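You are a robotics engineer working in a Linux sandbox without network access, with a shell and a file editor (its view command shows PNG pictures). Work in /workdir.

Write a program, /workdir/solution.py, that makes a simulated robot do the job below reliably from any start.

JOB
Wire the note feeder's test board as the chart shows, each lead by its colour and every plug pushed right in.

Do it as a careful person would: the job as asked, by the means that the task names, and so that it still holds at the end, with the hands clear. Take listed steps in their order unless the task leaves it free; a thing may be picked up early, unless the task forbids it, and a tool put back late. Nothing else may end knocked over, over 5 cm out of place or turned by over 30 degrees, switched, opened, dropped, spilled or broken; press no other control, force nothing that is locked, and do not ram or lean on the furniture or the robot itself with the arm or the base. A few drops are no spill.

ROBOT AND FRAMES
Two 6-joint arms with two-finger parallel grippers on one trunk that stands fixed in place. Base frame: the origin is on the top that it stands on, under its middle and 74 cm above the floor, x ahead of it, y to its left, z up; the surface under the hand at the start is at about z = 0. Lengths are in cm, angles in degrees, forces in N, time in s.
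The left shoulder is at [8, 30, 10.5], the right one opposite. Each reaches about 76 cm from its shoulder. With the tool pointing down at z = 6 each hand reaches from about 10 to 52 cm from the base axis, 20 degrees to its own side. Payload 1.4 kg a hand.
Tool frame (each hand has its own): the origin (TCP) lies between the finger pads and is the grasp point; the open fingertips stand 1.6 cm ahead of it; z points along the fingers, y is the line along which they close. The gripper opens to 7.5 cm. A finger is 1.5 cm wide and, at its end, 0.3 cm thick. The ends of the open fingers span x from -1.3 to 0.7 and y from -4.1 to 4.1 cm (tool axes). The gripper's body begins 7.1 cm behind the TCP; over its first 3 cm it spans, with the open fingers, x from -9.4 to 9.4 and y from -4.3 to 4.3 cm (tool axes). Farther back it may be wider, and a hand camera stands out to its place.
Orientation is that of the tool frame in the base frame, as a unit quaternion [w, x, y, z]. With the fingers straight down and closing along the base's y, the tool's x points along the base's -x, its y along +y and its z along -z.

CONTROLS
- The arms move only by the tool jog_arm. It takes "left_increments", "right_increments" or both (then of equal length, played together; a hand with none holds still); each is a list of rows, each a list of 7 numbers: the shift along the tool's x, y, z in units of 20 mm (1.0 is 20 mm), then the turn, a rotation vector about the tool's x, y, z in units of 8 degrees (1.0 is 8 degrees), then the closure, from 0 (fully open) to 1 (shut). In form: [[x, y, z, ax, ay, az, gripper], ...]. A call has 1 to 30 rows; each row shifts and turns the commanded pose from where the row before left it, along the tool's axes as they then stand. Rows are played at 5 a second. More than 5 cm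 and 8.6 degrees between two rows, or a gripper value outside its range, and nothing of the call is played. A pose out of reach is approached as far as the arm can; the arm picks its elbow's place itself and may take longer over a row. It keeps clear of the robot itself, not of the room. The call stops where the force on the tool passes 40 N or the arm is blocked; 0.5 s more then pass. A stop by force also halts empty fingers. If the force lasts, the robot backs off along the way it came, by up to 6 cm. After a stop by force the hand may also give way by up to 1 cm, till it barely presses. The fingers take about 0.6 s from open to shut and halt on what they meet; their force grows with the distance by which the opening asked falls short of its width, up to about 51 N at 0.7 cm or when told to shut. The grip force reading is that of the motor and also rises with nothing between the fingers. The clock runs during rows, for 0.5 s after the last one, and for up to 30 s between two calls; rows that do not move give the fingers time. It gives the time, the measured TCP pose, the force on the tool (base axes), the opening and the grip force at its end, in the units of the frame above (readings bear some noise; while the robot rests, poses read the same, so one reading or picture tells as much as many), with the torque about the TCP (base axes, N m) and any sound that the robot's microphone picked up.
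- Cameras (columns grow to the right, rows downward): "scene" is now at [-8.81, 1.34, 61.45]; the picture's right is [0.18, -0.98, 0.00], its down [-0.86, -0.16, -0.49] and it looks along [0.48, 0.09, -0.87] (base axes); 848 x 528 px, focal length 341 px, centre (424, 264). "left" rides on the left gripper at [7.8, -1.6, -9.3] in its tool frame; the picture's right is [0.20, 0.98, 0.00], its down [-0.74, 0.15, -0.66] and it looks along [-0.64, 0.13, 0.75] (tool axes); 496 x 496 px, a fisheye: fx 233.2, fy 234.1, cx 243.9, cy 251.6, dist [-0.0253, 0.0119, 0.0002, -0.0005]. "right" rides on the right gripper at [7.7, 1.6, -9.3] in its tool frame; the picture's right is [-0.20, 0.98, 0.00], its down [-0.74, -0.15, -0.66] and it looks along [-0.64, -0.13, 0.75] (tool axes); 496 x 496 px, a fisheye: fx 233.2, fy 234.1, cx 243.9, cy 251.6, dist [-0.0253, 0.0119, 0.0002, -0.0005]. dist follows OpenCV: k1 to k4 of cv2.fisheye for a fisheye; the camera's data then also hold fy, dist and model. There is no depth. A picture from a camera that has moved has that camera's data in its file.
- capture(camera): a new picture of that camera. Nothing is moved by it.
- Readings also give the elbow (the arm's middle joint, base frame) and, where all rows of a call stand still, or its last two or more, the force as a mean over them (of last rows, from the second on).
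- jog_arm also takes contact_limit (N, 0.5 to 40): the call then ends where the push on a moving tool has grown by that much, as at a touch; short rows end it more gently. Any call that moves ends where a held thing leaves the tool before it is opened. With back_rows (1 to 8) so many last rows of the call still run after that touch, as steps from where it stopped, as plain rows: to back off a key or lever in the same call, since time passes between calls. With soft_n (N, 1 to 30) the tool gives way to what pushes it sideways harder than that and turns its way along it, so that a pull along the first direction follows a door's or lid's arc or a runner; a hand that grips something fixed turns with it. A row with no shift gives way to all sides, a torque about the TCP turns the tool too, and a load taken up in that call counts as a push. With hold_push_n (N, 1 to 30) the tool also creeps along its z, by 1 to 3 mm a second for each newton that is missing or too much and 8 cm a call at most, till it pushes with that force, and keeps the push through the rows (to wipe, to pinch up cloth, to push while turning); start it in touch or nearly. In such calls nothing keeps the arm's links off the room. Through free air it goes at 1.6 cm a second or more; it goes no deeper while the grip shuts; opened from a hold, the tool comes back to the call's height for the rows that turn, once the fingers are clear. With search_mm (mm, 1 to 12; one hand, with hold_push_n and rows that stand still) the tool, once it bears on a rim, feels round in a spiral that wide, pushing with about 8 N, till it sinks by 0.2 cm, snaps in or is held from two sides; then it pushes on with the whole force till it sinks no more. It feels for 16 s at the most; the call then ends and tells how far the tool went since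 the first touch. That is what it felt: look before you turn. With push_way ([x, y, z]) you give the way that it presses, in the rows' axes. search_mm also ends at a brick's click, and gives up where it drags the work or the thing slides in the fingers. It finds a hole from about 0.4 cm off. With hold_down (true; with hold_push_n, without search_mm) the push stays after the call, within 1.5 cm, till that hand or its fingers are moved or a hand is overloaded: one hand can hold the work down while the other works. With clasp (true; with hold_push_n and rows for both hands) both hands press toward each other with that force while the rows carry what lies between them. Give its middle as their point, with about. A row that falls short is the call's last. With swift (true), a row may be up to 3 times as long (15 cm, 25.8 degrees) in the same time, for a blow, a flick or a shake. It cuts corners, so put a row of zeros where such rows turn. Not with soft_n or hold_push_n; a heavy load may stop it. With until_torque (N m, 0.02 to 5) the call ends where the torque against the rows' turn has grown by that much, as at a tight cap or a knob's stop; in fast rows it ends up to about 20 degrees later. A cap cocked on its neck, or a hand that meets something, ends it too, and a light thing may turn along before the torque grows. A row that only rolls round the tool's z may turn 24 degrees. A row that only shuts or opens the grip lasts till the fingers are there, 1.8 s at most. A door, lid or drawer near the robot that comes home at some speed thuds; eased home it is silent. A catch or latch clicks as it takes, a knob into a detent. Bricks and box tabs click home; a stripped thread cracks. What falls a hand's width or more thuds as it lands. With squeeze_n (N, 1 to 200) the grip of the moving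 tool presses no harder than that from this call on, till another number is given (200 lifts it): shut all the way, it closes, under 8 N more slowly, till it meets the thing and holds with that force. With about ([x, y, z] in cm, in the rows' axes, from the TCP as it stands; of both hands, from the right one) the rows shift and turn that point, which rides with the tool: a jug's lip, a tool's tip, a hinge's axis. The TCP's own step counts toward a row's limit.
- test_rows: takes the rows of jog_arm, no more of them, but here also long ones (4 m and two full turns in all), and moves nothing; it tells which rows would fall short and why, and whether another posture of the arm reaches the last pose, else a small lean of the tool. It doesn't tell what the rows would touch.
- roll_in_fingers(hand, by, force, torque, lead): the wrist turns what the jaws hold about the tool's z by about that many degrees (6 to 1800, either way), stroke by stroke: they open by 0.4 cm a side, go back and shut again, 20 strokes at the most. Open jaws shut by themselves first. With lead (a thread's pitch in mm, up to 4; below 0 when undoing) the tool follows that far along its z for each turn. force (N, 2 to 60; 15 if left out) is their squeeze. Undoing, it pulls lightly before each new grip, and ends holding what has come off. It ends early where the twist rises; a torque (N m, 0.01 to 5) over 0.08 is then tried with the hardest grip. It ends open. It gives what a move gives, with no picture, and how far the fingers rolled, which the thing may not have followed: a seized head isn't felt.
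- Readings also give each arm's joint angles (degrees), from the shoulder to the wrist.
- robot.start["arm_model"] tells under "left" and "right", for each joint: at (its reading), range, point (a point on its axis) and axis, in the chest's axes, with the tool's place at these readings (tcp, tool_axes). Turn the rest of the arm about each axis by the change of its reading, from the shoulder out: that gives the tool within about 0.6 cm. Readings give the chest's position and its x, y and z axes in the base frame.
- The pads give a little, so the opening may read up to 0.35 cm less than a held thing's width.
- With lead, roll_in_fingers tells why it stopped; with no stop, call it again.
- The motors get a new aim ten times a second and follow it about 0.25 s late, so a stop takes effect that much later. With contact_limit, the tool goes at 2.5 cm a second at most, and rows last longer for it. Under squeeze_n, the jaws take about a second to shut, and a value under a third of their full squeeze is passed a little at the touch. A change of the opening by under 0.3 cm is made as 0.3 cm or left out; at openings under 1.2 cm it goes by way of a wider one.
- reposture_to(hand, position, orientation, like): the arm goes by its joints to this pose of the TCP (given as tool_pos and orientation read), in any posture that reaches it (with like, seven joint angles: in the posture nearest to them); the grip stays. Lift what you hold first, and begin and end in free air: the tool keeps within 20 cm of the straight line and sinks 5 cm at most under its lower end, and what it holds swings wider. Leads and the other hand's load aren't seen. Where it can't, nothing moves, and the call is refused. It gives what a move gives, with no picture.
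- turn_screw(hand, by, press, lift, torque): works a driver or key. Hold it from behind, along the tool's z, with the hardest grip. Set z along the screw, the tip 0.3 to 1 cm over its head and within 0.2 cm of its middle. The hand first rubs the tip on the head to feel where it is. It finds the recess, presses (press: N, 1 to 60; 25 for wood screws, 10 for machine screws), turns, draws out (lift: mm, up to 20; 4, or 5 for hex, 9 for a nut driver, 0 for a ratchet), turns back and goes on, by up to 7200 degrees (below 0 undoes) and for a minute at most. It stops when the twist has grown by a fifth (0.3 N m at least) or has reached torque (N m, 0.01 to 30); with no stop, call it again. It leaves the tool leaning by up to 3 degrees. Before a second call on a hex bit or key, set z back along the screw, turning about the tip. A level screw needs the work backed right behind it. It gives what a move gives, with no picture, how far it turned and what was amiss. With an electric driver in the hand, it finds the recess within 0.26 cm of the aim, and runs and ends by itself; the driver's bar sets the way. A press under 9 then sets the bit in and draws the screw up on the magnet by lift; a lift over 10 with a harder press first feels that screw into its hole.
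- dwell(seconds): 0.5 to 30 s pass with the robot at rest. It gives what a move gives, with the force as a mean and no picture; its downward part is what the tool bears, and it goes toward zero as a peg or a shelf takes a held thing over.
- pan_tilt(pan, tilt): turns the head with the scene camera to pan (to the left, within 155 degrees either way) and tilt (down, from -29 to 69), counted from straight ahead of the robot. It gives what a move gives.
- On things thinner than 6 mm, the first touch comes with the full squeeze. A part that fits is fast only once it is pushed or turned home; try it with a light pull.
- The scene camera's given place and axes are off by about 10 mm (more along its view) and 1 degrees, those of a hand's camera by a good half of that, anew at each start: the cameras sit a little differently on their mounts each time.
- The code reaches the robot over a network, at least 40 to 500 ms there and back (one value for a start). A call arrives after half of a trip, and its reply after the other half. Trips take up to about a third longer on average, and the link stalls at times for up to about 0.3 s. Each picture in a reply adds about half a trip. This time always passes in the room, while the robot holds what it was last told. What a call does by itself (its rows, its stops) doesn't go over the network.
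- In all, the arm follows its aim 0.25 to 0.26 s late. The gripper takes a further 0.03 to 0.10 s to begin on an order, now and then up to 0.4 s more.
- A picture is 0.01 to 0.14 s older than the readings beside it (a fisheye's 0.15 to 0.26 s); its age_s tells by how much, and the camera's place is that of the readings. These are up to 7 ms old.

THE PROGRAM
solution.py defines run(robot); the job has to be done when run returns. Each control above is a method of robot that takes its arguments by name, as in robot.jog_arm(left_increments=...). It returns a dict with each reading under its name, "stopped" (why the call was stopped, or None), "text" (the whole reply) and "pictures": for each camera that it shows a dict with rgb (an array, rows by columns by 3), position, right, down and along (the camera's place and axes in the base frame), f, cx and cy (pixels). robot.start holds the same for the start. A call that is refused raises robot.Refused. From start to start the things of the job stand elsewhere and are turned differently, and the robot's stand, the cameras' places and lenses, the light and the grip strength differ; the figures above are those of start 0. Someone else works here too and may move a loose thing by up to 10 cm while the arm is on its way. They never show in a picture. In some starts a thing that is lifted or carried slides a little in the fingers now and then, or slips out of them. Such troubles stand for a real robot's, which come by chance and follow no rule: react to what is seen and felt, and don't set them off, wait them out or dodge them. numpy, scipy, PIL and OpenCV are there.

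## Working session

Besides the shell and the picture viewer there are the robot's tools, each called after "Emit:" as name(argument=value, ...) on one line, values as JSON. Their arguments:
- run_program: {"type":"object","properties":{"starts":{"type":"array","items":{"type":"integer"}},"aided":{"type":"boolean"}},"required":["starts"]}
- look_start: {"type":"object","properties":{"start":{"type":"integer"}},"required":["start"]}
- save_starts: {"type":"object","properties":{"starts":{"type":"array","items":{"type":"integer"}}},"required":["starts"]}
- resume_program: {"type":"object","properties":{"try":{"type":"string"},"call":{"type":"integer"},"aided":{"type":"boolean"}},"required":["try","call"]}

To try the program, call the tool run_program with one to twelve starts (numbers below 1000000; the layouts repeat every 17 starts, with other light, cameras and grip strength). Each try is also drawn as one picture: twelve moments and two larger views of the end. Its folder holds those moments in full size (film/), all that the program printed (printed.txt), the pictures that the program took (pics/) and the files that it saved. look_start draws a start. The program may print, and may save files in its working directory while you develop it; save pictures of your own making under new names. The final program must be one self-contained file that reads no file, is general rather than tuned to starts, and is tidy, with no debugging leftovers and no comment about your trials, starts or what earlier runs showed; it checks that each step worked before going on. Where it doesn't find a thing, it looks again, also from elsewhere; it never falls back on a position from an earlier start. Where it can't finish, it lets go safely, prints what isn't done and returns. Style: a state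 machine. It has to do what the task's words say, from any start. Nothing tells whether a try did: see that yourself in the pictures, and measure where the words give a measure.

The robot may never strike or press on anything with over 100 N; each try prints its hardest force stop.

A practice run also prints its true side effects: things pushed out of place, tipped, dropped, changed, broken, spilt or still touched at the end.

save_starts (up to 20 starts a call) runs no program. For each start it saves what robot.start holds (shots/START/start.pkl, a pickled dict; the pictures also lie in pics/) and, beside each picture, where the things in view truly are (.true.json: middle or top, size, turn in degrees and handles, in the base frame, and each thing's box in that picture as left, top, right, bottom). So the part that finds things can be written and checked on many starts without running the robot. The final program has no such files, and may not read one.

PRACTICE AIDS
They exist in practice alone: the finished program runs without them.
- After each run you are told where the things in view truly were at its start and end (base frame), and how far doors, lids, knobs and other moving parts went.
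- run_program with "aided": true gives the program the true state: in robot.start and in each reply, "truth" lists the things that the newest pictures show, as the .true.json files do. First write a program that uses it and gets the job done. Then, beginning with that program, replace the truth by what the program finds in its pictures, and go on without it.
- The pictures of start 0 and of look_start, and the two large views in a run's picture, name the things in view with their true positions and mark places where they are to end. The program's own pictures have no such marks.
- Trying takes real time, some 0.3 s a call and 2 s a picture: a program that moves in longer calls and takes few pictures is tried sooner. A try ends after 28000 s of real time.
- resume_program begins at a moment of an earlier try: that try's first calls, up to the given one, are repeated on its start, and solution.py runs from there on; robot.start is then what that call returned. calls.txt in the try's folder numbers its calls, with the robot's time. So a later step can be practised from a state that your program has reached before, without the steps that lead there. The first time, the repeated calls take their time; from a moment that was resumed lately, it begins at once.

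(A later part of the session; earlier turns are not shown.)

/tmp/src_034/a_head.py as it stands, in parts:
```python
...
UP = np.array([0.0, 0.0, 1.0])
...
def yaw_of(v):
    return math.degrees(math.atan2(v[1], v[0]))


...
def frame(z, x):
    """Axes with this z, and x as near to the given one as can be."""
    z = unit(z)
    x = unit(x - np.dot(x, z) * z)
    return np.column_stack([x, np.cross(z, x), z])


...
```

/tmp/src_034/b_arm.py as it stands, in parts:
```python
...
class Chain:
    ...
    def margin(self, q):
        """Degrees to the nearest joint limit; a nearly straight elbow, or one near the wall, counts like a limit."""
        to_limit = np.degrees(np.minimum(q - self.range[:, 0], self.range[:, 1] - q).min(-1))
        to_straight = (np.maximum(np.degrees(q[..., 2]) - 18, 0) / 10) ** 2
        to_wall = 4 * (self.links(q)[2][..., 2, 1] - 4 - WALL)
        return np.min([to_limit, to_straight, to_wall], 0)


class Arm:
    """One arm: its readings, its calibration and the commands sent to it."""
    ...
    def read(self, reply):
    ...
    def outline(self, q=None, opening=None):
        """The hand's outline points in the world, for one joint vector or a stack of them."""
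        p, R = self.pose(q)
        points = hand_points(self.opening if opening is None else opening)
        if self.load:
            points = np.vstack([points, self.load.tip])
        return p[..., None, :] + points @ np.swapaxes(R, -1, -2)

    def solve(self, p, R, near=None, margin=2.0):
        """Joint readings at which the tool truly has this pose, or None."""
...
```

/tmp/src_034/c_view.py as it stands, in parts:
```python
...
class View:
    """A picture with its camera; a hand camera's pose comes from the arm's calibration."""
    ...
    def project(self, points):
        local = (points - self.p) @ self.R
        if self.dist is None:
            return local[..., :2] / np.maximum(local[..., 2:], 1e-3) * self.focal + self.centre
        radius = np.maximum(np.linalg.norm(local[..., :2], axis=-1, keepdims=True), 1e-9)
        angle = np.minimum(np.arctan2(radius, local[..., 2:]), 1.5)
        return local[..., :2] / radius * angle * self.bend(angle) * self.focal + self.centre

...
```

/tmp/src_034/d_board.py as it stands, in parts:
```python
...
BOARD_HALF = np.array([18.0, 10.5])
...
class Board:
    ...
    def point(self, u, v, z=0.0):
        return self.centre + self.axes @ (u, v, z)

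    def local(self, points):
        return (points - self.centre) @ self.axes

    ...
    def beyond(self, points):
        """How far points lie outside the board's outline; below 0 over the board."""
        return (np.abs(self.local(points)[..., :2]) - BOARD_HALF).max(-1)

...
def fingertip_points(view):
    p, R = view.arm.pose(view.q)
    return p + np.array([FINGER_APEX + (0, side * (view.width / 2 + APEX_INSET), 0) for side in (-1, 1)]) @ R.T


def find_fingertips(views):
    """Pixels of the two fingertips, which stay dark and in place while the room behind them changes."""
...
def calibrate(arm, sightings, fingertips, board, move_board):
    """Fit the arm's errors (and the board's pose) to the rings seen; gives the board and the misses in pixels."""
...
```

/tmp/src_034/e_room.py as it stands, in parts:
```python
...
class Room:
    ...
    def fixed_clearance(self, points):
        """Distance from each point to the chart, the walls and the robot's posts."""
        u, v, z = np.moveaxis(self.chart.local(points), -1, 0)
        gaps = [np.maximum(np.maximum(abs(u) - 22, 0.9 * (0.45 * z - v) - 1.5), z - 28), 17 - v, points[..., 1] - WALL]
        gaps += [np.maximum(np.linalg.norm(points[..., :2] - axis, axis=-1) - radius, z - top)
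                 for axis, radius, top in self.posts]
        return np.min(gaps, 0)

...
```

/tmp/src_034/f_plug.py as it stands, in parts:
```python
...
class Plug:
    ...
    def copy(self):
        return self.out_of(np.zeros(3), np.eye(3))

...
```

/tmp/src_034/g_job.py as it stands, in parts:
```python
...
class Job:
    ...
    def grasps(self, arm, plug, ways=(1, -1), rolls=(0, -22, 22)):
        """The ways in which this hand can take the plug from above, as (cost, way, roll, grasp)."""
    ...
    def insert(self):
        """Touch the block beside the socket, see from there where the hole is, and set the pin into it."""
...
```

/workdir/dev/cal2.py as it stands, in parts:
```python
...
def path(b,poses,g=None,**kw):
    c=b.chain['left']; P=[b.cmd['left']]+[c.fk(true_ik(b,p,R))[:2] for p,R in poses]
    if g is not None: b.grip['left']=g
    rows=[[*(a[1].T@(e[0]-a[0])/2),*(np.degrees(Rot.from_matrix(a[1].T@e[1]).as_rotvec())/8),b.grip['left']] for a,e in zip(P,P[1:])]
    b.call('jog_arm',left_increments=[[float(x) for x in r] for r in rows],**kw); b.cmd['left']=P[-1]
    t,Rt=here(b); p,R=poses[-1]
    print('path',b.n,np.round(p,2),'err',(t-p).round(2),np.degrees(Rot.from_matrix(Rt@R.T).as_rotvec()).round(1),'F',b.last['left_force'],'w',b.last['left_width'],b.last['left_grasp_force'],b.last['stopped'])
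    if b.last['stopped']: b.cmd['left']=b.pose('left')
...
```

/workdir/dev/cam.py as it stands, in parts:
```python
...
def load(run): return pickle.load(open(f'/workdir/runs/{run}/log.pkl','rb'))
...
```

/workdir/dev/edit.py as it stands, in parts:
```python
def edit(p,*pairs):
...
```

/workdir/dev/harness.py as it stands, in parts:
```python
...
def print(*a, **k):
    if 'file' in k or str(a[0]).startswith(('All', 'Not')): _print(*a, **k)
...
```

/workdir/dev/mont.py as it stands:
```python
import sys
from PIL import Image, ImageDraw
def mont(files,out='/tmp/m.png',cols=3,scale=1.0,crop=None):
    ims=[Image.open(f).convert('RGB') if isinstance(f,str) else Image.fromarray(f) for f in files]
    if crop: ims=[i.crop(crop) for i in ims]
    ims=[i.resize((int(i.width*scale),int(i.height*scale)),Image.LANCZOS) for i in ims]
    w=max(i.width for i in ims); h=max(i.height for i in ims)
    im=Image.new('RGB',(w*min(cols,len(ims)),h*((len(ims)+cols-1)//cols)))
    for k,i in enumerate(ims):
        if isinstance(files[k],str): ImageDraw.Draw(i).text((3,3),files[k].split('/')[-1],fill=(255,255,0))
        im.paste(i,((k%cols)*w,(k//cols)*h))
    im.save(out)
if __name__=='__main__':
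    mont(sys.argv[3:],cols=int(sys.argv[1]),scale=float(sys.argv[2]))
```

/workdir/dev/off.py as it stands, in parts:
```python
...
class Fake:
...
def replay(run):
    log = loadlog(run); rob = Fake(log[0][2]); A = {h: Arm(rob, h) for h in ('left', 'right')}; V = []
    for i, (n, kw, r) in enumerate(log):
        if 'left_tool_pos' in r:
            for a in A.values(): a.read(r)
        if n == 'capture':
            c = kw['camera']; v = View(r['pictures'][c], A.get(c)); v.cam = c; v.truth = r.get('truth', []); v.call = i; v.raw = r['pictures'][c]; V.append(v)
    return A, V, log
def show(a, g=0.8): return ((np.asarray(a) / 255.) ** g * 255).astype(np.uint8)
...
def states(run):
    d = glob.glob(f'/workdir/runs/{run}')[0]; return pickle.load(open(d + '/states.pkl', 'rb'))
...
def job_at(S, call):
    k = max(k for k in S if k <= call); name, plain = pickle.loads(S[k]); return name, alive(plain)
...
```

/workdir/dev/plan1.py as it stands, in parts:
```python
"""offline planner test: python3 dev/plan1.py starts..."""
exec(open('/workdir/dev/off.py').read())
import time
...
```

```bash
cd /workdir; head -40 runs/034_start9/notes.txt | cut -c1-260; sed -n 95,183p src/d_board.py
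```

```text
STATE survey None None call 0 t 0.0
STATE calibrate None None call 4 t 6.1
  calibrated left 13 66 2.59 [ -0.14  -2.    -0.41   3.17   0.61 -14.4   -0.     1.35   0.54  -3.27  -0.17 -14.37   0.     0.     0.04   0.82  -0.41  -0.     0.87  -0.79  -1.09  -1.15  -0.09]
SETBACK calibrate the left camera's views of the sockets do not agree
STATE recover None None call 32 t 53.7
STATE survey None None call 37 t 70.7
STATE calibrate None None call 39 t 71.8
  calibrated left 14 91 1.81 [ 0.13 -0.79  0.29  1.76  1.17 -5.62  0.    0.54 -0.29 -2.91  0.26 -5.92  0.   -0.   -0.07  0.57 -0.39  0.    0.64 -0.46 -0.67 -0.93 -0.21]
  calibrated right 12 83 0.59 [ 0.03  0.28 -0.49 -0.81 -0.69 -0.17  0.44  0.84  0.52  3.48  0.87 -0.88  3.08 -0.03  0.1   0.04 -0.67  0.02 -0.47 -0.09 -0.42  0.13  0.17]
STATE plan None None call 92 t 174.8
    board 0.53 0.41 [ 2.42 -0.13  0.  ]
    observe 95 yellow [0.88 0.84 0.82] 40 [-0.05  0.02  0.19] [-0.   12.82  2.25]
    observe 95 yellow [0.82 0.79 0.78] 44 [0.08 0.04 0.08] [-0.    6.54  3.72]
    observe 95 yellow [0.42 0.33 0.22] 44 [ 0.32  0.03 -0.09] [ 0.    5.09 -2.2 ]
    observe 95 yellow [0.4  0.32 0.26] 44 [ 0.32 -0.23 -0.06] [-0.42  2.38  2.61]
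    observe 95 yellow [0.36 0.28 0.27] 44 [-0.34 -0.26 -0.09] [0.66 3.75 7.37]
    observe 95 yellow [0.33 0.27 0.28] 44 [ 0.33 -0.25 -0.04] [-0.27  1.54  7.21]
    observe 95 red [0.96 0.93 0.72] 44 [-0.11 -0.09  0.14] [-0.    9.77  5.8 ]
    observe 95 red [0.96 0.94 0.72] 44 [-0.12 -0.05  0.05] [-0.    5.56  5.32]
    observe 95 red [0.46 0.44 0.37] 44 [-0.07 -0.36 -0.07] [-1.57 -5.31 -7.99]
    observe 95 red [0.48 0.44 0.37] 44 [0.31 0.43 0.09] [ -0.    -5.23 -10.27]
    observe 95 red [0.44 0.39 0.28] 44 [-0.17  0.37 -0.07] [0.   5.24 0.79]
    observe 95 red [0.46 0.41 0.3 ] 44 [ 0.14 -0.14 -0.13] [  1.06  -6.01 -11.83]
    observe 95 black [0.86 0.85 0.65] 40 [-0.12 -0.01  0.04] [-0.    6.04  3.85]
    observe 95 black [0.69 0.68 0.53] 38 [-0.16  0.08  0.05] [-0.    7.84  2.45]
    observe 95 black [0.47 0.45 0.56] 44 [1.14 0.35 0.07] [ 0.14  0.81 11.52]
    observe 95 black [0.48 0.43 0.33] 44 [-0.03 -0.17 -0.09] [0.   4.62 4.18]
    observe 95 black [0.26 0.24 0.27] 44 [-0.03 -0.33  0.05] [-0.   -2.92  5.43]
  look_over left [32.61  0.14  0.  ] 95 {'yellow': [([38.7, -2.5, 0.8], 1.81), ([38.7, 1.3, 0.7], 1.72)], 'red': [([38.1, 4.5, 0.7], 2.01), ([37.9, 8.2, 0.7], 1.92)], 'black': [([47.6, -5.4, 0.7], 1.66), ([48.0, -9.2, 0.7], 1.42)]}
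    board 0.45 0.26 [-3.96  0.56  0.  ]
    observe 97 yellow [0.74 0.33 0.46] 44 [ 0.1  -0.09  0.07] [ -1.09  -6.2  -16.93]
    observe 97 yellow [0.64 0.41 0.61] 32 [-0.05  0.43 -0.2 ] [-12.57   0.     3.87]
    observe 97 yellow [0.73 0.27 0.47] 42 [-0.07  0.04 -0.13] [-3.9   6.76  1.7 ]
    observe 97 yellow [0.74 0.29 0.35] 38 [0.03 0.41 0.05] [ -0.05   0.   -11.08]
    observe 97 yellow [0.66 0.32 0.47] 36 [ 0.02  0.34 -0.03] [-2.21  0.   -0.99]
    observe 97 yellow [0.54 0.27 0.44] 36 [ 0.05  0.02 -0.13] [-7.78  2.83 -3.1 ]
    observe 97 red [0.15 0.14 0.3 ] 44 [ 0.12  0.19 -0.01] [-0.39 -0.68 -1.26]
    observe 97 black [0.25 0.22 0.27] 44 [0.08 0.16 0.02] [ -0.52  -2.97 -14.12]
    observe 97 blue [0.97 0.91 0.62] 44 [-0.02  0.1   0.08] [-4.61 -2.66  1.91]
    observe 97 blue [0.96 0.91 0.59] 44 [ 0.06 -0.01  0.08] [-4.56 -2.63  1.27]
def fingertip_points(view):
    p, R = view.arm.pose(view.q)
    return p + np.array([FINGER_APEX + (0, side * (view.width / 2 + APEX_INSET), 0) for side in (-1, 1)]) @ R.T


def find_fingertips(views):
    """Pixels of the two fingertips, which stay dark and in place while the room behind them changes."""
    bright = np.percentile([view.rgb[..., 1] for view in views], 80, axis=0).astype(np.float32)
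    left, top = views[0].project(fingertip_points(views[0])).mean(0).round().astype(int) - (95, 40)
    window = cv2.resize(bright[top:top + 75, left:left + 190], None, fx=4, fy=4, interpolation=cv2.INTER_CUBIC)
    labels, _ = ndimage.label(window < (np.percentile(window[-40:], 10) + np.percentile(window, 60)) / 2)
    found, sizes = np.unique(labels[-1][labels[-1] > 0], return_counts=True)
    if len(found) < 2:
        return None
    tips = []
    for label in found[np.argsort(sizes)[-2:]]:
        rows, columns = np.nonzero(labels == label)
        tips.append((columns[rows <= rows.min() + 5].mean(), rows.min()))
    return (np.array(sorted(tips)) - 1.5) / 4 + (left, top)


def calibrate(arm, sightings, fingertips, board, move_board):
    """Fit the arm's errors (and the board's pose) to the rings seen; gives the board and the misses in pixels."""
    count, first = len(arm.errors), sightings[0][0]

    def unpack(x):
        arm.errors = x[:count] * arm.SPREAD
        return Board(*(np.r_[board.centre[:2], board.yaw] + x[count:])) if move_board else board

    def misses(x):
        placed, out = unpack(x), []
        for view, rings in sightings:
            view.update()
            out.append(view.project(np.array([placed.socket(name) for name in rings])) - list(rings.values()))
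        return np.vstack(out)

    def residuals(x):
        miss = misses(x) / 0.7
        tips = (first.project(fingertip_points(first)) - fingertips) / 0.2
        return np.r_[(miss / (1 + (miss ** 2).sum(1, keepdims=True) / 6) ** 0.3).ravel(), tips.ravel(), x[:count]]

    x = least_squares(residuals, np.r_[arm.errors / arm.SPREAD, np.zeros(3 * move_board)], max_nfev=25).x
    return unpack(x), np.linalg.norm(misses(x), axis=1)


def fit_arm(arm, views, board, move_board):
    """Calibrate the arm from these views of the board; gives the board's pose."""
    fingertips = find_fingertips(views)
    rough = [locate_board(view, board.centre, 6, board.yaw + np.arange(-8, 9, 2))[0] for view in views]
    rings = [find_rings(view, pose, 1.5) if pose else {} for view, pose in zip(views, rough)]
    for least in (4, 2, 2):
        sightings = [(view, seen) for view, seen in zip(views, rings) if len(seen) >= least]
        if fingertips is None or len(sightings) < len(views) / 2:
            raise Setback(f"the {arm.name} camera did not show enough of the sockets and its fingertips")
        board, misses = calibrate(arm, sightings, fingertips, board, move_board)
        for view in views:
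            view.update()
        rings = [find_rings(view, board, 0.5) for view in views]
    note("  calibrated", arm.name, len(sightings), len(misses), np.sqrt(np.mean(misses ** 2)), arm.errors)  #D
    if len(sightings) < 0.75 * len(views) or np.median(misses) > 1.2:
        raise Setback(f"the {arm.name} camera's views of the sockets do not agree")
    return board


def read_chart(view):
    """The sockets of each lead's colour and the pose of the chart's foot, or None."""
    level, rg, gb = view.logs()
    discs = np.float32([[(0.502 + u / 36, 0.5 - v / 12.8) for u, v in SOCKETS.values()]])
    for warmth in np.arange(0.3, 0.75, 0.05):
        for outline in cv2.findContours(np.uint8(rg + gb > warmth), cv2.RETR_LIST, cv2.CHAIN_APPROX_SIMPLE)[0]:
            hull = cv2.convexHull(outline)
            panel = np.float32(cv2.approxPolyDP(hull, 0.02 * cv2.arcLength(hull, True), True)[:, 0])
            if len(panel) != 4 or cv2.contourArea(outline) < max(4000, 0.9 * cv2.contourArea(panel)):
                continue
            panel = panel if cv2.contourArea(panel, True) > 0 else panel[::-1]
            panel = np.roll(panel, -panel.sum(1).argmin(), 0)
            to_picture = cv2.getPerspectiveTransform(np.float32([(0, 0), (1, 0), (1, 1), (0, 1)]), panel)
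            wiring = {colour: [] for colour in COLOURS}
            for name, (x, y) in zip(SOCKETS, cv2.perspectiveTransform(discs, to_picture)[0].round().astype(int)):
                shares = {colour: view.hue(colour)[y, x] for colour in COLOURS if colour != "black"}
                shares["black"] = 0.5 * (level[y, x] < np.median(level[y - 8:y + 9, x - 8:x + 9]) - 0.5)
                if max(shares.values()) >= 0.5:
                    wiring[max(shares, key=shares.get)].append(name)
            if all(len(ends) == 2 for ends in wiring.values()):
                right, left = view.hit(panel[2:], 1.4)
                return wiring, Board(*(left + right)[:2] / 2, yaw_of(right - left))
    return None
```

```bash
cd /workdir; sed -n 1,94p src/d_board.py; cat dev/pv.py | head -30
```

```text
# --------------------------------------------------------------------------- board and chart

BOARD_HALF = np.array([18.0, 10.5])
BOARD_TOP = 2.7
BLOCK_HALF = np.array([5.15, 1.3])
BLOCK_TOP = 4.7
BLOCKS = [(u, v) for v in (3, -3) for u in (-9, 9)]
SOCKETS = {"BATTERY +": (-11, 3), "BATTERY -": (-7, 3), "MOTOR -": (7, 3), "MOTOR +": (11, 3),
           "SWITCH IN": (-11, -3), "SWITCH OUT": (-7, -3), "BUTTON IN": (7, -3), "BUTTON OUT": (11, -3)}
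RING_RADIUS = 0.62
COLOURS = ("red", "yellow", "black", "blue")


class Board:
    """The board's pose: u runs to its right, v to its far side."""

    def __init__(self, x, y, yaw):
        self.centre, self.yaw = np.array([x, y, 0.0]), yaw
        self.axes = np.column_stack([heading(yaw), heading(yaw + 90), UP])

    def point(self, u, v, z=0.0):
        return self.centre + self.axes @ (u, v, z)

    def local(self, points):
        return (points - self.centre) @ self.axes

    def socket(self, name):
        return self.point(*SOCKETS[name], BLOCK_TOP)

    def fitted(self, view, rings):
        """This pose set right by the socket rings that the view shows at these pixels."""
        def misses(change):
            board = Board(*(np.r_[self.centre[:2], self.yaw] + change))
            return np.concatenate([change / 8] + [board.socket(name) - view.hit(rings[name], BLOCK_TOP) for name in rings])

        return Board(*(np.r_[self.centre[:2], self.yaw] + least_squares(misses, np.zeros(3)).x))

    def beyond(self, points):
        """How far points lie outside the board's outline; below 0 over the board."""
        return (np.abs(self.local(points)[..., :2]) - BOARD_HALF).max(-1)

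    def beyond_blocks(self, points):
        local = self.local(points)[..., None, :2]
        return (np.abs(local - BLOCKS) - BLOCK_HALF).max(-1).min(-1)


def locate_board(view, centre, reach, yaws):
    """Match the orange top and the four white blocks; gives the best pose and a score up to 1."""
    step, half = 0.3, 23.1
    _, rg, gb = view.logs()
    warmth = np.clip(rg + gb, 0.05, 0.9)
    seen = view.level(warmth, centre, reach + 15, 1.0)[view.level(view.clear(), centre, reach + 15, 1.0) > 0.9]
    if seen.size < 100:
        return None, 0.0
    divide = seen.mean()
    for _ in range(5):
        divide = (seen[seen >= divide].mean() + seen[seen <= divide].mean()) / 2
    orange = np.clip((warmth - divide) / (0.3 * divide), -1, 1) * view.clear()
    maps = [view.level(orange, at_height(centre, z), reach + half, step) for z in (BOARD_TOP, BLOCK_TOP)]
    grid, best = level_grid(np.zeros(3), half, step), (-1.0, None)
    for yaw in yaws:
        board = Board(0, 0, yaw)
        edge, block = board.beyond(grid), board.beyond_blocks(grid)
        score = 0
        for image, (plus, minus) in zip(maps, (((edge < 0) & (edge > -2), (edge > 0) & (edge < 2)),
                                               ((block > 0.3) & (block < 1.8), block < 0))):
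            pattern = (plus / plus.sum() - minus / minus.sum()).astype(np.float32)
            score = score + cv2.matchTemplate(image, pattern, cv2.TM_CCORR) / 4
        j, i = np.unravel_index(score.argmax(), score.shape)
        if score[j, i] > best[0]:
            x, y, _ = level_grid(centre, reach, step)[j, i]
            best = float(score[j, i]), Board(x, y, yaw)
    return best[1], best[0]


def find_ring(view, where, reach, least=0.75):
    """The pixel of the socket ring within reach of this place, if one matches at least so well."""
    step, half = 0.04, 0.88
    radius = np.linalg.norm(level_grid(np.zeros(3), half, step), axis=-1)
    pattern = ramp(radius, RING_RADIUS - 0.06, RING_RADIUS + 0.06).astype(np.float32)
    green = view.level(view.rgb[..., 1].astype(np.float32), where, reach + half, step)
    scores = cv2.matchTemplate(green, pattern, cv2.TM_CCOEFF_NORMED)
    cell = peak(scores)
    if cell is None or scores.max() < least:
        return None
    point = where + step * np.r_[cell[::-1] - scores.shape[0] // 2, 0]
    return view.project(point) if view.level(view.clear(), point, half, 0.2).min() > 0.5 else None


def find_rings(view, board, reach, names=SOCKETS):
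    found = {name: find_ring(view, board.socket(name), reach) for name in names}
    return {name: pixel for name, pixel in found.items() if pixel is not None}


"""pv.py run calls [-s scale -c cols -k crop]: pictures of these calls"""
import sys,glob,os,pickle,argparse,numpy as np
from PIL import Image, ImageDraw
sys.path.insert(0,'/workdir/dev'); from mont import mont
ap=argparse.ArgumentParser(); ap.add_argument('run'); ap.add_argument('calls'); ap.add_argument('-c',type=int,default=4); ap.add_argument('-s',type=float,default=0.7); ap.add_argument('-k',default=None); ap.add_argument('-g',type=float,default=0.7); ap.add_argument('-m',default='left,right,scene')
a=ap.parse_args(); d=glob.glob(f'/workdir/runs/{a.run}')[0]; log=pickle.load(open(d+'/log.pkl','rb'))
want=set()
for part in a.calls.split(','):
    lo,_,hi=part.partition('-'); want|=set(range(int(lo),int(hi or lo)+1))
ims=[]
for c in a.m.split(','):
    files=sorted(glob.glob(f'{d}/pics/*_{c}.png'),key=lambda f:int(os.path.basename(f).split('_')[0]))
    calls=[i for i,(n,kw,r) in enumerate(log) if c in r.get('pictures',{})]
    for i,f in zip(calls,files[len(files)-len(calls):]):
        if i in want:
            x=np.array(Image.open(f).convert('RGB'))/255.
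            if c!='scene': x=np.rot90(x,2)
            im=Image.fromarray((x**a.g*255).astype(np.uint8))
            if a.k: im=im.crop(eval(a.k))
            ImageDraw.Draw(im).text((3,3),f'{i} {c}',fill=(255,255,0)); ims.append((i,np.array(im)))
ims.sort(key=lambda t:t[0]); mont([x for _,x in ims],cols=a.c,scale=a.s,out='/tmp/m.png'); print([i for i,_ in ims])
```

```bash
cd /workdir; cat > dev/t52.py <<'EOF'
exec(open('/workdir/dev/off.py').read())
A,V,log=replay(sys.argv[1])
ims=[]
for lo,hi in ((4,33),(39,68)):
    views=[v for v in V if v.cam=='left' and lo<=v.call<=hi]
    print([v.call for v in views],[round(v.width,2) for v in views])
    bright = np.percentile([view.rgb[..., 1] for view in views], 80, axis=0).astype(np.float32)
    exp=views[0].project(fingertip_points(views[0])); print('expected',exp.ravel(),'found',find_fingertips(views))
    im=show(np.repeat(np.uint8(bright)[...,None],3,2),0.6).copy()
    for p in exp: cv2.circle(im,tuple(p.round().astype(int)),2,(0,255,0),-1)
    for p in find_fingertips(views): cv2.circle(im,tuple(p.round().astype(int)),2,(255,0,0),-1)
    ims+= [im, show(views[0].rgb)]
mont(ims,cols=2,scale=1.0,out='/tmp/m.png')
EOF
python3 dev/t52.py 034_start9
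```

```text
[6, 8, 10, 12, 14, 16, 18, 20, 22, 24, 26, 28, 30, 32] [3.99, 3.99, 3.99, 3.99, 3.99, 3.99, 3.99, 3.99, 3.99, 3.99, 3.99, 3.99, 3.99, 3.99]
expected [207.37 216.29 282.2  229.17] found [[222.22 217.62]
 [285.09 247.88]]
[41, 43, 45, 47, 49, 51, 53, 55, 57, 59, 61, 63, 65, 67] [3.99, 3.99, 3.99, 3.99, 3.99, 3.99, 3.99, 3.99, 3.99, 3.99, 3.99, 3.99, 3.99, 3.99]
expected [207.37 216.29 282.2  229.17] found [[212.11 225.38]
 [285.19 247.88]]
```

View /tmp/m.png

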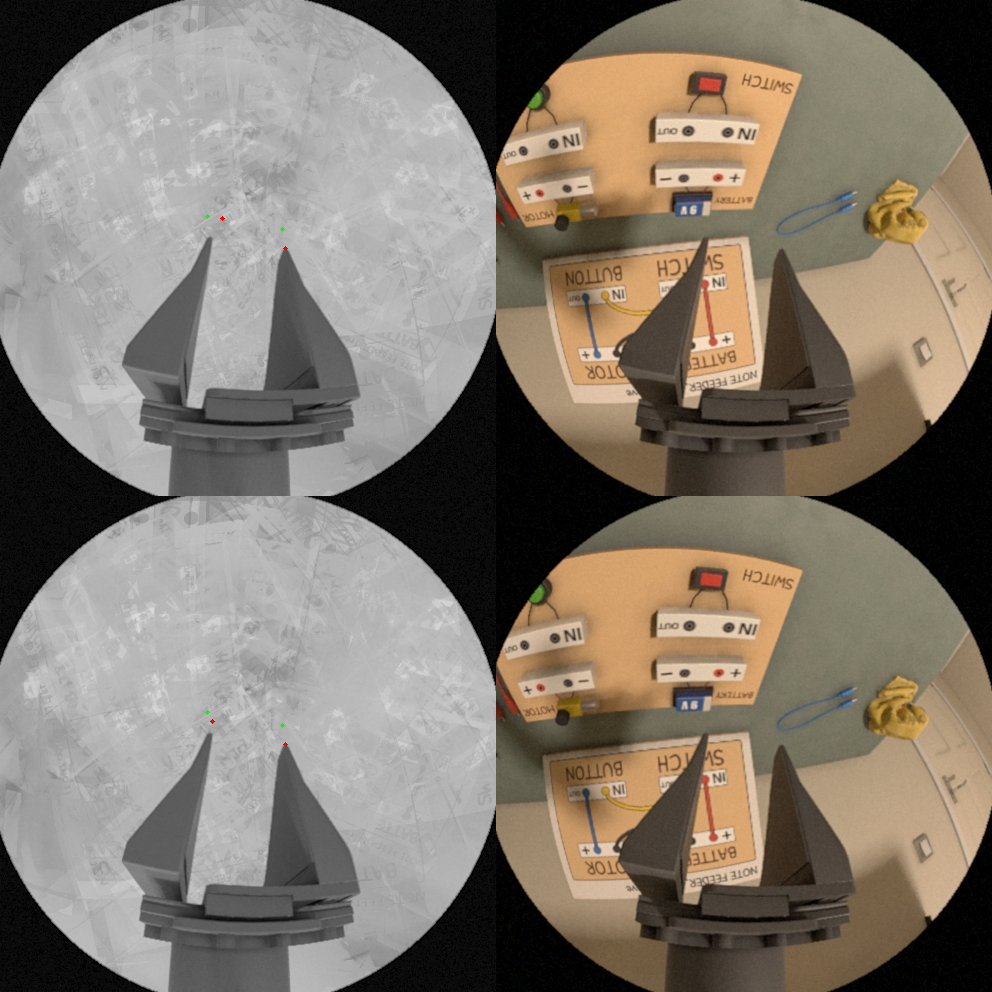

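```bash
cd /workdir; cat > dev/t53.py <<'EOF'
exec(open('/workdir/dev/off.py').read())
import os
cache='/tmp/tips.pkl'
if not os.path.exists(cache):
    D=[]
    for d in sorted(glob.glob('/workdir/runs/0[23]*_start*')):
        run=os.path.basename(d)
        if int(run[:3])<26 or not os.path.exists(d+'/log.pkl'): continue
        log=pickle.load(open(d+'/log.pkl','rb'))
        if log[0][2]['time']>0 or len(log)<60: continue
        rob=Fake(log[0][2])
        for c in ('left','right'):
            files=sorted(glob.glob(f'{d}/pics/*_{c}.png'),key=lambda f:int(os.path.basename(f).split('_')[0]))
            calls=[i for i,(n,kw,r) in enumerate(log) if c in r.get('pictures',{})]
            files=files[len(files)-len(calls):]
            for i,f in list(zip(calls,files))[:15]: log[i][2]['pictures'][c]['rgb']=cv2.imread(f)[...,::-1].copy()
        A={h:Arm(rob,h) for h in ('left','right')}; V={'left':[],'right':[]}
        for i,(n,kw,r) in enumerate(log):
            if 'left_tool_pos' in r:
                for a in A.values(): a.read(r)
            if n=='capture' and kw['camera'] in V and len(V[kw['camera']])<(14 if kw['camera']=='left' else 12):
                V[kw['camera']].append(View(r['pictures'][kw['camera']],A[kw['camera']]))
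        for c in V:
            if len(V[c])>=12: D.append((run,c,np.array([v.rgb[150:330,120:380,1] for v in V[c]]),V[c][0].project(fingertip_points(V[c][0]))-(120,150),find_fingertips(V[c])-(120,150)))
    pickle.dump(D,open(cache,'wb'))
D=pickle.load(open(cache,'rb'))
def new(G,exp,pc=92,share=0.5):
    bright=np.percentile(G,pc,axis=0).astype(np.float32)
    left,top=exp.mean(0).round().astype(int)-(95,40)
    window=cv2.resize(bright[top:top+105,left:left+190],None,fx=4,fy=4,interpolation=cv2.INTER_CUBIC)
    labels,_=ndimage.label(window<np.percentile(window[-40:],10)*(1-share)+share*np.percentile(window,60))
    found,sizes=np.unique(labels[-1][labels[-1]>0],return_counts=True)
    tips=[]
    for label in found[np.argsort(sizes)[-2:]]:
        rows,columns=np.nonzero(labels==label); tips.append((columns[rows<=rows.min()+5].mean(),rows.min()))
    return (np.array(sorted(tips))-1.5)/4+(left,top)
for run,c,G,exp,old in D:
    print(run,c[0],'off',(old-exp).mean(0).round(),'span',(np.diff(old,axis=0)-np.diff(exp,axis=0))[0].round(1),*[(new(G,exp,pc,sh)-old).ravel().round(1) for pc,sh in ((80,.5),(92,.5),(92,.42))])
EOF
python3 dev/t53.py
```

```text
026_start0 l off [-12.  11.] span [3.7 1. ] [0. 0. 0. 0.] [ 0.3  0.5 -0.   0. ] [ 0.3  0.8 -0.   0.2]
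026_start0 r off [-3.  2.] span [-3.1  1.3] [ 0.  0. -0.  0.] [-0.1  0.   0.1 -0.2] [-0.  0.  0.  0.]
026_start2 l off [ 0. 10.] span [ 1.3 -0.2] [-0.1  0.  -0.1  0.2] [-0.   0.   0.1  0. ] [0.1 0.2 0.1 0.2]
026_start2 r off [14.  2.] span [0.5 0.9] [0. 0. 0. 0.] [0.1 0.  0.1 0. ] [0.  0.  0.1 0. ]
026_start5 l off [-1. -7.] span [4.4 1.3] [-0.   0.   0.   0.2] [-0.   0.  -0.1  0.2] [-0.   0.2 -0.   0.5]
026_start5 r off [2. 3.] span [-6.   1.1] [0. 0. 0. 0.] [-0.1  0.   0.1  0. ] [-0.1  0.2  0.   0. ]
026_start8 l off [-3.  1.] span [7.5 0.2] [ 0.   0.2 -0.   0.2] [ 0.   0.2 -0.   0.2] [ 0.1  0.2 -0.1  0.2]
026_start8 r off [-8. -7.] span [ 6.4 -2.2] [ 0.   0.  -0.1  0.2] [0.1 0.  0.  0. ] [-0.   0.  -0.   0.2]
029_start0 l off [-11.  11.] span [3.2 0.3] [-0.  0.  0.  0.] [0.2 0.  0.1 0.2] [0.2 0.2 0.1 0.2]
029_start0 r off [-3.  2.] span [-3.3  1. ] [ 0.  0. -0.  0.] [-0.2  0.   0.1  0. ] [-0.2  0.2  0.1  0.2]
029_start11 l off [ 4. -8.] span [-6.7 -0.6] [ 0.  0. -0.  0.] [-0.   0.   0.1  0. ] [0.  0.2 0.1 0.2]
029_start11 r off [-9. -5.] span [ 2.1 -1.2] [0.  0.  0.1 0. ] [-0.1  0.   0.   0. ] [-0.1  0.2  0.   0.2]
029_start13 l off [6. 2.] span [2.2 0.8] [0. 0. 0. 0.] [ 0.2  0.  -0.1  0.2] [ 0.2  0.  -0.1  0.5]
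029_start13 r off [ 7. -1.] span [2.1 0.3] [-0.  0. -0.  0.] [0.1 0.2 0.  0. ] [0.  0.2 0.1 0.2]
029_start2 l off [ 0. 10.] span [ 1.2 -0.2] [-0.  0.  0.  0.] [ 0.  0. -0.  0.] [ 0.   0.  -0.1  0.2]
029_start2 r off [14.  2.] span [0.3 1.2] [-0.  0.  0.  0.] [ 0.   0.  -0.1  0.2] [ 0.1  0.2 -0.   0.2]
029_start5 l off [-1. -7.] span [4.7 1.6] [0.  0.2 0.  0. ] [ 0.1  0.2 -0.1  0.2] [ 0.   0.2 -0.1  0.2]
029_start5 r off [2. 3.] span [-6.1  1.4] [-0.   0.2 -0.   0. ] [ 0.1  0.2 -0.1 -0.2] [ 0.1  0.2 -0.1  0. ]
029_start8 l off [-3.  1.] span [7.3 0.2] [-0.   0.  -0.   0.2] [-0.2  0.   0.1  0. ] [-0.2  0.2  0.1  0.2]
029_start8 r off [-8. -7.] span [ 6.4 -1.7] [ 0.  0. -0.  0.] [ 0.   0.2 -0.1 -0.2] [ 0.   0.2 -0.2  0. ]
030_start0 l off [-11.  11.] span [3.2 0.3] [0.  0.2 0.  0. ] [0.1 0.  0.  0.2] [0.1 0.2 0.1 0.2]
030_start0 r off [-3.  1.] span [-3.4  1.3] [-0.   0.2 -0.   0. ] [-0.3  0.2  0.1  0. ] [-0.3  0.5  0.1  0.2]
030_start1 l off [12. -2.] span [-7.8 -1.8] [0.1 0.  0.  0.2] [0.1 0.  0.1 0. ] [0.1 0.2 0.  0.2]
030_start1 r off [-3. -5.] span [-0.2  0.2] [ 0.  0. -0.  0.] [ 0.   0.   0.1 -0.2] [0.  0.  0.1 0. ]
030_start11 l off [ 4. -8.] span [-6.7 -0.6] [-0.  0.  0.  0.] [-0.  0.  0.  0.] [0.1 0.2 0.1 0. ]
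030_start11 r off [-9. -5.] span [ 2.1 -1.2] [-0.  0.  0.  0.] [-0.1  0.  -0.1  0. ] [-0.1  0.2 -0.1  0. ]
030_start13 l off [6. 2.] span [2.4 0.8] [-0.   0.2 -0.   0.2] [ 0.2  0.  -0.3  0.5] [ 0.2  0.2 -0.3  0.8]
030_start13 r off [ 6. -1.] span [2.2 0.3] [ 0.  0. -0.  0.] [ 0.   0.2 -0.   0. ] [ 0.   0.2 -0.   0. ]
030_start2 l off [ 0. 10.] span [ 1.2 -0.2] [-0.1  0.  -0.   0. ] [-0.   0.  -0.1  0. ] [ 0.1  0.2 -0.2  0.2]
030_start2 r off [14.  2.] span [0.5 0.9] [-0.   0.  -0.   0.2] [ 0.1  0.  -0.1  0.2] [ 0.1  0.  -0.2  0.2]
030_start8 l off [-3.  1.] span [7.4 0.2] [0. 0. 0. 0.] [-0.   0.  -0.1  0. ] [ 0.   0.2 -0.1  0.2]
030_start8 r off [-7. -7.] span [ 6.4 -1.7] [ 0.  0. -0.  0.] [ 0.1  0.2 -0.2 -0.2] [ 0.1  0.2 -0.2  0. ]
031_start2 l off [ 0. 10.] span [ 1.2 -0.2] [0. 0. 0. 0.] [0.1 0.  0.  0. ] [0.  0.  0.1 0.2]
031_start2 r off [14.  2.] span [0.4 0.9] [-0.  0.  0.  0.] [0.1 0.  0.1 0. ] [0.1 0.  0.  0.2]
031_start3 l off [-6.  1.] span [-1.9 -0.3] [0. 0. 0. 0.] [-0.3  0.  -0.   0. ] [-0.2  0.   0.   0.2]
031_start3 r off [1. 5.] span [0.9 1.2] [ 0.  0. -0.  0.] [0.2 0.  0.1 0. ] [0.1 0.2 0.1 0. ]
031_start4 l off [  1. -12.] span [-6.7  0.1] [-0.   0.2 -0.   0.2] [-0.1  0.2  0.1  0.2] [-0.1  0.5  0.   0.5]
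031_start4 r off [  0. -10.] span [2.7 0.1] [-0.  0. -0.  0.] [ 0.1  0.  -0.   0. ] [ 0.1  0.2 -0.   0. ]
031_start5 l off [-1. -7.] span [4.7 1.6] [-0.   0.2 -0.   0. ] [ 0.1  0.2 -0.1  0.2] [ 0.   0.2 -0.1  0.2]
031_start5 r off [2. 3.] span [-6.1  1.4] [0. 0. 0. 0.] [ 0.   0.2 -0.1 -0.2] [-0.   0.2 -0.   0. ]
031_start6 l off [9. 2.] span [5.2 0.3] [-0.   0.  -0.1  0.2] [ 0.   0.  -0.2  0.2] [ 0.   0.  -0.2  0.5]
031_start6 r off [3. 3.] span [ 0.1 -1.2] [ 0.   0.  -0.1  0.2] [-0.1 -0.2 -0.1  0.2] [-0.1  0.  -0.2  0.5]
031_start7 l off [-10. -17.] span [8.3 0.6] [-0.   0.   0.1  0. ] [-0.   0.   0.   0.2] [-0.   0.   0.   0.5]
031_start7 r off [-6. 11.] span [-1.1  0.4] [ 0.   0.  -0.   0.2] [ 0.  0. -0.  0.] [ 0.   0.2 -0.1  0.2]
034_start10 l off [ -5. -17.] span [5.4 1.5] [-0.   0.   0.1  0. ] [0. 0. 0. 0.] [ 0.   0.  -0.   0.2]
034_start10 r off [-4. -3.] span [ 9.  -0.9] [-0.   0.  -0.   0.2] [-0.  0. -0.  0.] [-0.1  0.   0.   0.2]
034_start12 l off [8. 1.] span [2.  0.2] [ 0.   0.  -0.1  0.2] [-0.  0.  0.  0.] [-0.   0.  -0.   0.2]
034_start12 r off [-4. -7.] span [-2.7  0.4] [-0.  0. -0.  0.] [-0.1  0.  -0.1  0. ] [-0.1  0.  -0.   0.2]
034_start14 l off [ 3. -0.] span [-0.1 -0.2] [ 0.   0.  -0.1  0. ] [-0.   0.  -0.4  0. ] [-0.   0.2 -0.4  0. ]
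034_start14 r off [-1. -1.] span [ 4.3 -1.5] [-0.1  0.  -0.   0. ] [ 0.1 -0.2 -0.1  0. ] [-0.   0.  -0.1  0.2]
034_start15 l off [1. 1.] span [ 0.7 -0.8] [0. 0. 0. 0.] [0.  0.  0.1 0. ] [ 0.   0.  -0.   0.2]
034_start15 r off [-11.  -4.] span [1.5 0.1] [-0.  0.  0.  0.] [ 0.1  0.  -0.  -0.2] [ 0.1  0.2  0.  -0.2]
034_start16 l off [-7.  1.] span [ 4.7 -0.4] [-0.  0. -0.  0.] [ 0.   0.  -0.   0.2] [ 0.   0.  -0.   0.5]
034_start16 r off [-6.  4.] span [-2.9  0.9] [0.1 0.  0.  0. ] [0. 0. 0. 0.] [ 0.   0.  -0.   0.2]
034_start9 l off [ 9. 10.] span [-12.   17.4] [-12.7  18.5   0.1   0.5] [-12.6  18.5   0.1   0.5] [-12.7  18.8   0.1   0.8]
034_start9 r off [-8. -5.] span [-2.4 -0.7] [ 0.   0.  -0.   0.2] [-0.1  0.  -0.1  0.2] [-0.   0.2 -0.1  0.2]
```

```bash
cd /workdir; python3 - <<'EOF'
import sys; sys.path.insert(0,'/workdir/dev'); from edit import edit
edit('d_board.py',(('def find_fingertips','def calibrate('),'''def find_fingertips(views):
    """Pixels of the two fingertips, which stay dark and in place while the room behind them changes; or None."""
    bright = np.percentile([view.rgb[..., 1] for view in views], 90, axis=0).astype(np.float32)
    expected = views[0].project(fingertip_points(views[0]))
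    left, top = expected.mean(0).round().astype(int) - (100, 45)
    window = cv2.resize(bright[top:top + 110, left:left + 200], None, fx=4, fy=4, interpolation=cv2.INTER_CUBIC)
    labels, _ = ndimage.label(window < (np.percentile(window[-40:], 10) + np.percentile(window, 65)) / 2)
    found, sizes = np.unique(labels[-1][labels[-1] > 0], return_counts=True)
    tips = []
    for label in found[np.argsort(sizes)[-2:]]:
        rows, columns = np.nonzero(labels == label)
        tips.append((columns[rows <= rows.min() + 5].mean(), rows.min()))
    tips = (np.array(sorted(tips)) - 1.5) / 4 + (left, top)
    return tips if len(tips) == 2 and (np.ptp(tips - expected, axis=0) < (18, 6)).all() else None


'''))
EOF
python3 dev/t52.py 034_start9 | grep -A1 expected; cat > dev/t54.py <<'EOF'
exec(open('/workdir/dev/off.py').read())
S=states('034_start12'); name,J=job_at(S,218); print(name, J.lying['black'][0].centre, J.lying['black'][0].axis, J.room.board.local(J.lying['black'][0].centre))
plug=J.lying['black'][0]
print(sorted([(round(c,1),w,r,round(yaw_of(g.axis[[0,2]]))) for c,w,r,g in J.grasps(J.left,plug)])[:5])
room, left, board = J.room, J.left, J.room.board
place = board.local(plug.centre)[:2]
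across = (np.abs(place) - BOARD_HALF).argmax()
outward = np.sign(place[across]) * board.axes[:, across]
edge = board.point(*place) + (0.4 - board.beyond(board.point(*place))) * outward
stroke = [edge + out * outward + z * UP for out, z in ((0, 9), (0, 4.5), (0, 1.9), (3, 1.9), (7, 1.9), (9, 8))]
left.opening=0
for along in (1,-1):
    R = frame(-UP - 0.3 * outward, along * np.cross(UP, outward))
    path = [left.solve(p + 0.5 * outward, R, margin=-50) for p in stroke]
    print(along,[None if q is None else (np.degrees(q).round(), left.chain.margin(q).round(), room.fixed_clearance(left.outline(q)).min().round(1)) for q in path])
print(np.degrees(left.chain.range))
EOF
python3 dev/t54.py; python3 dev/pv.py 034_start12 205-224 -m left -c 3 -s 0.8
```

```text
expected [207.37 216.29 282.2  229.17] found [[209.59 236.12]
 [285.2  248.38]]
--
expected [207.37 216.29 282.2  229.17] found [[209.43 236.12]
 [285.19 248.38]]
recover [33.04 45.03  0.6 ] [0.71 0.71 0.  ] [-19.56   0.72   0.6 ]
[]
1 [(array([-30.,  25.,  83.,  81.,  79., -41.]), np.float64(7.0), np.float64(9.6)), (array([-30.,  27.,  91.,  71.,  79., -41.]), np.float64(17.0), np.float64(7.7)), (array([-30.,  29.,  94.,  66.,  79., -41.]), np.float64(22.0), np.float64(6.7)), (array([-33.,  33.,  87.,  69.,  79., -45.]), np.float64(19.0), np.float64(7.1)), (array([-37.,  40.,  77.,  74.,  80., -49.]), np.float64(14.0), np.float64(7.5)), (array([-39.,  42.,  58.,  90.,  81., -50.]), np.float64(-2.0), np.float64(9.5))]
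-1 [(array([-40.,  12., 101.,  78.,  81., 128.]), np.float64(-10.0), np.float64(10.5)), (array([-40.,  15., 108.,  68.,  81., 128.]), np.float64(-10.0), np.float64(8.7)), (array([-40.,  17., 112.,  62.,  81., 128.]), np.float64(-10.0), np.float64(7.6)), (array([-43.,  22., 105.,  65.,  82., 125.]), np.float64(-7.0), np.float64(7.6)), (array([-47.,  28.,  95.,  69.,  83., 121.]), np.float64(-3.0), np.float64(7.9)), (array([-49.,  29.,  79.,  83.,  83., 120.]), np.float64(-2.0), np.float64(9.9))]
[[-148.  173.]
 [ -88.  118.]
 [   2.  175.]
 [ -88.   88.]
 [   2.  178.]
 [-118.  118.]]
[213, 216, 218]
```

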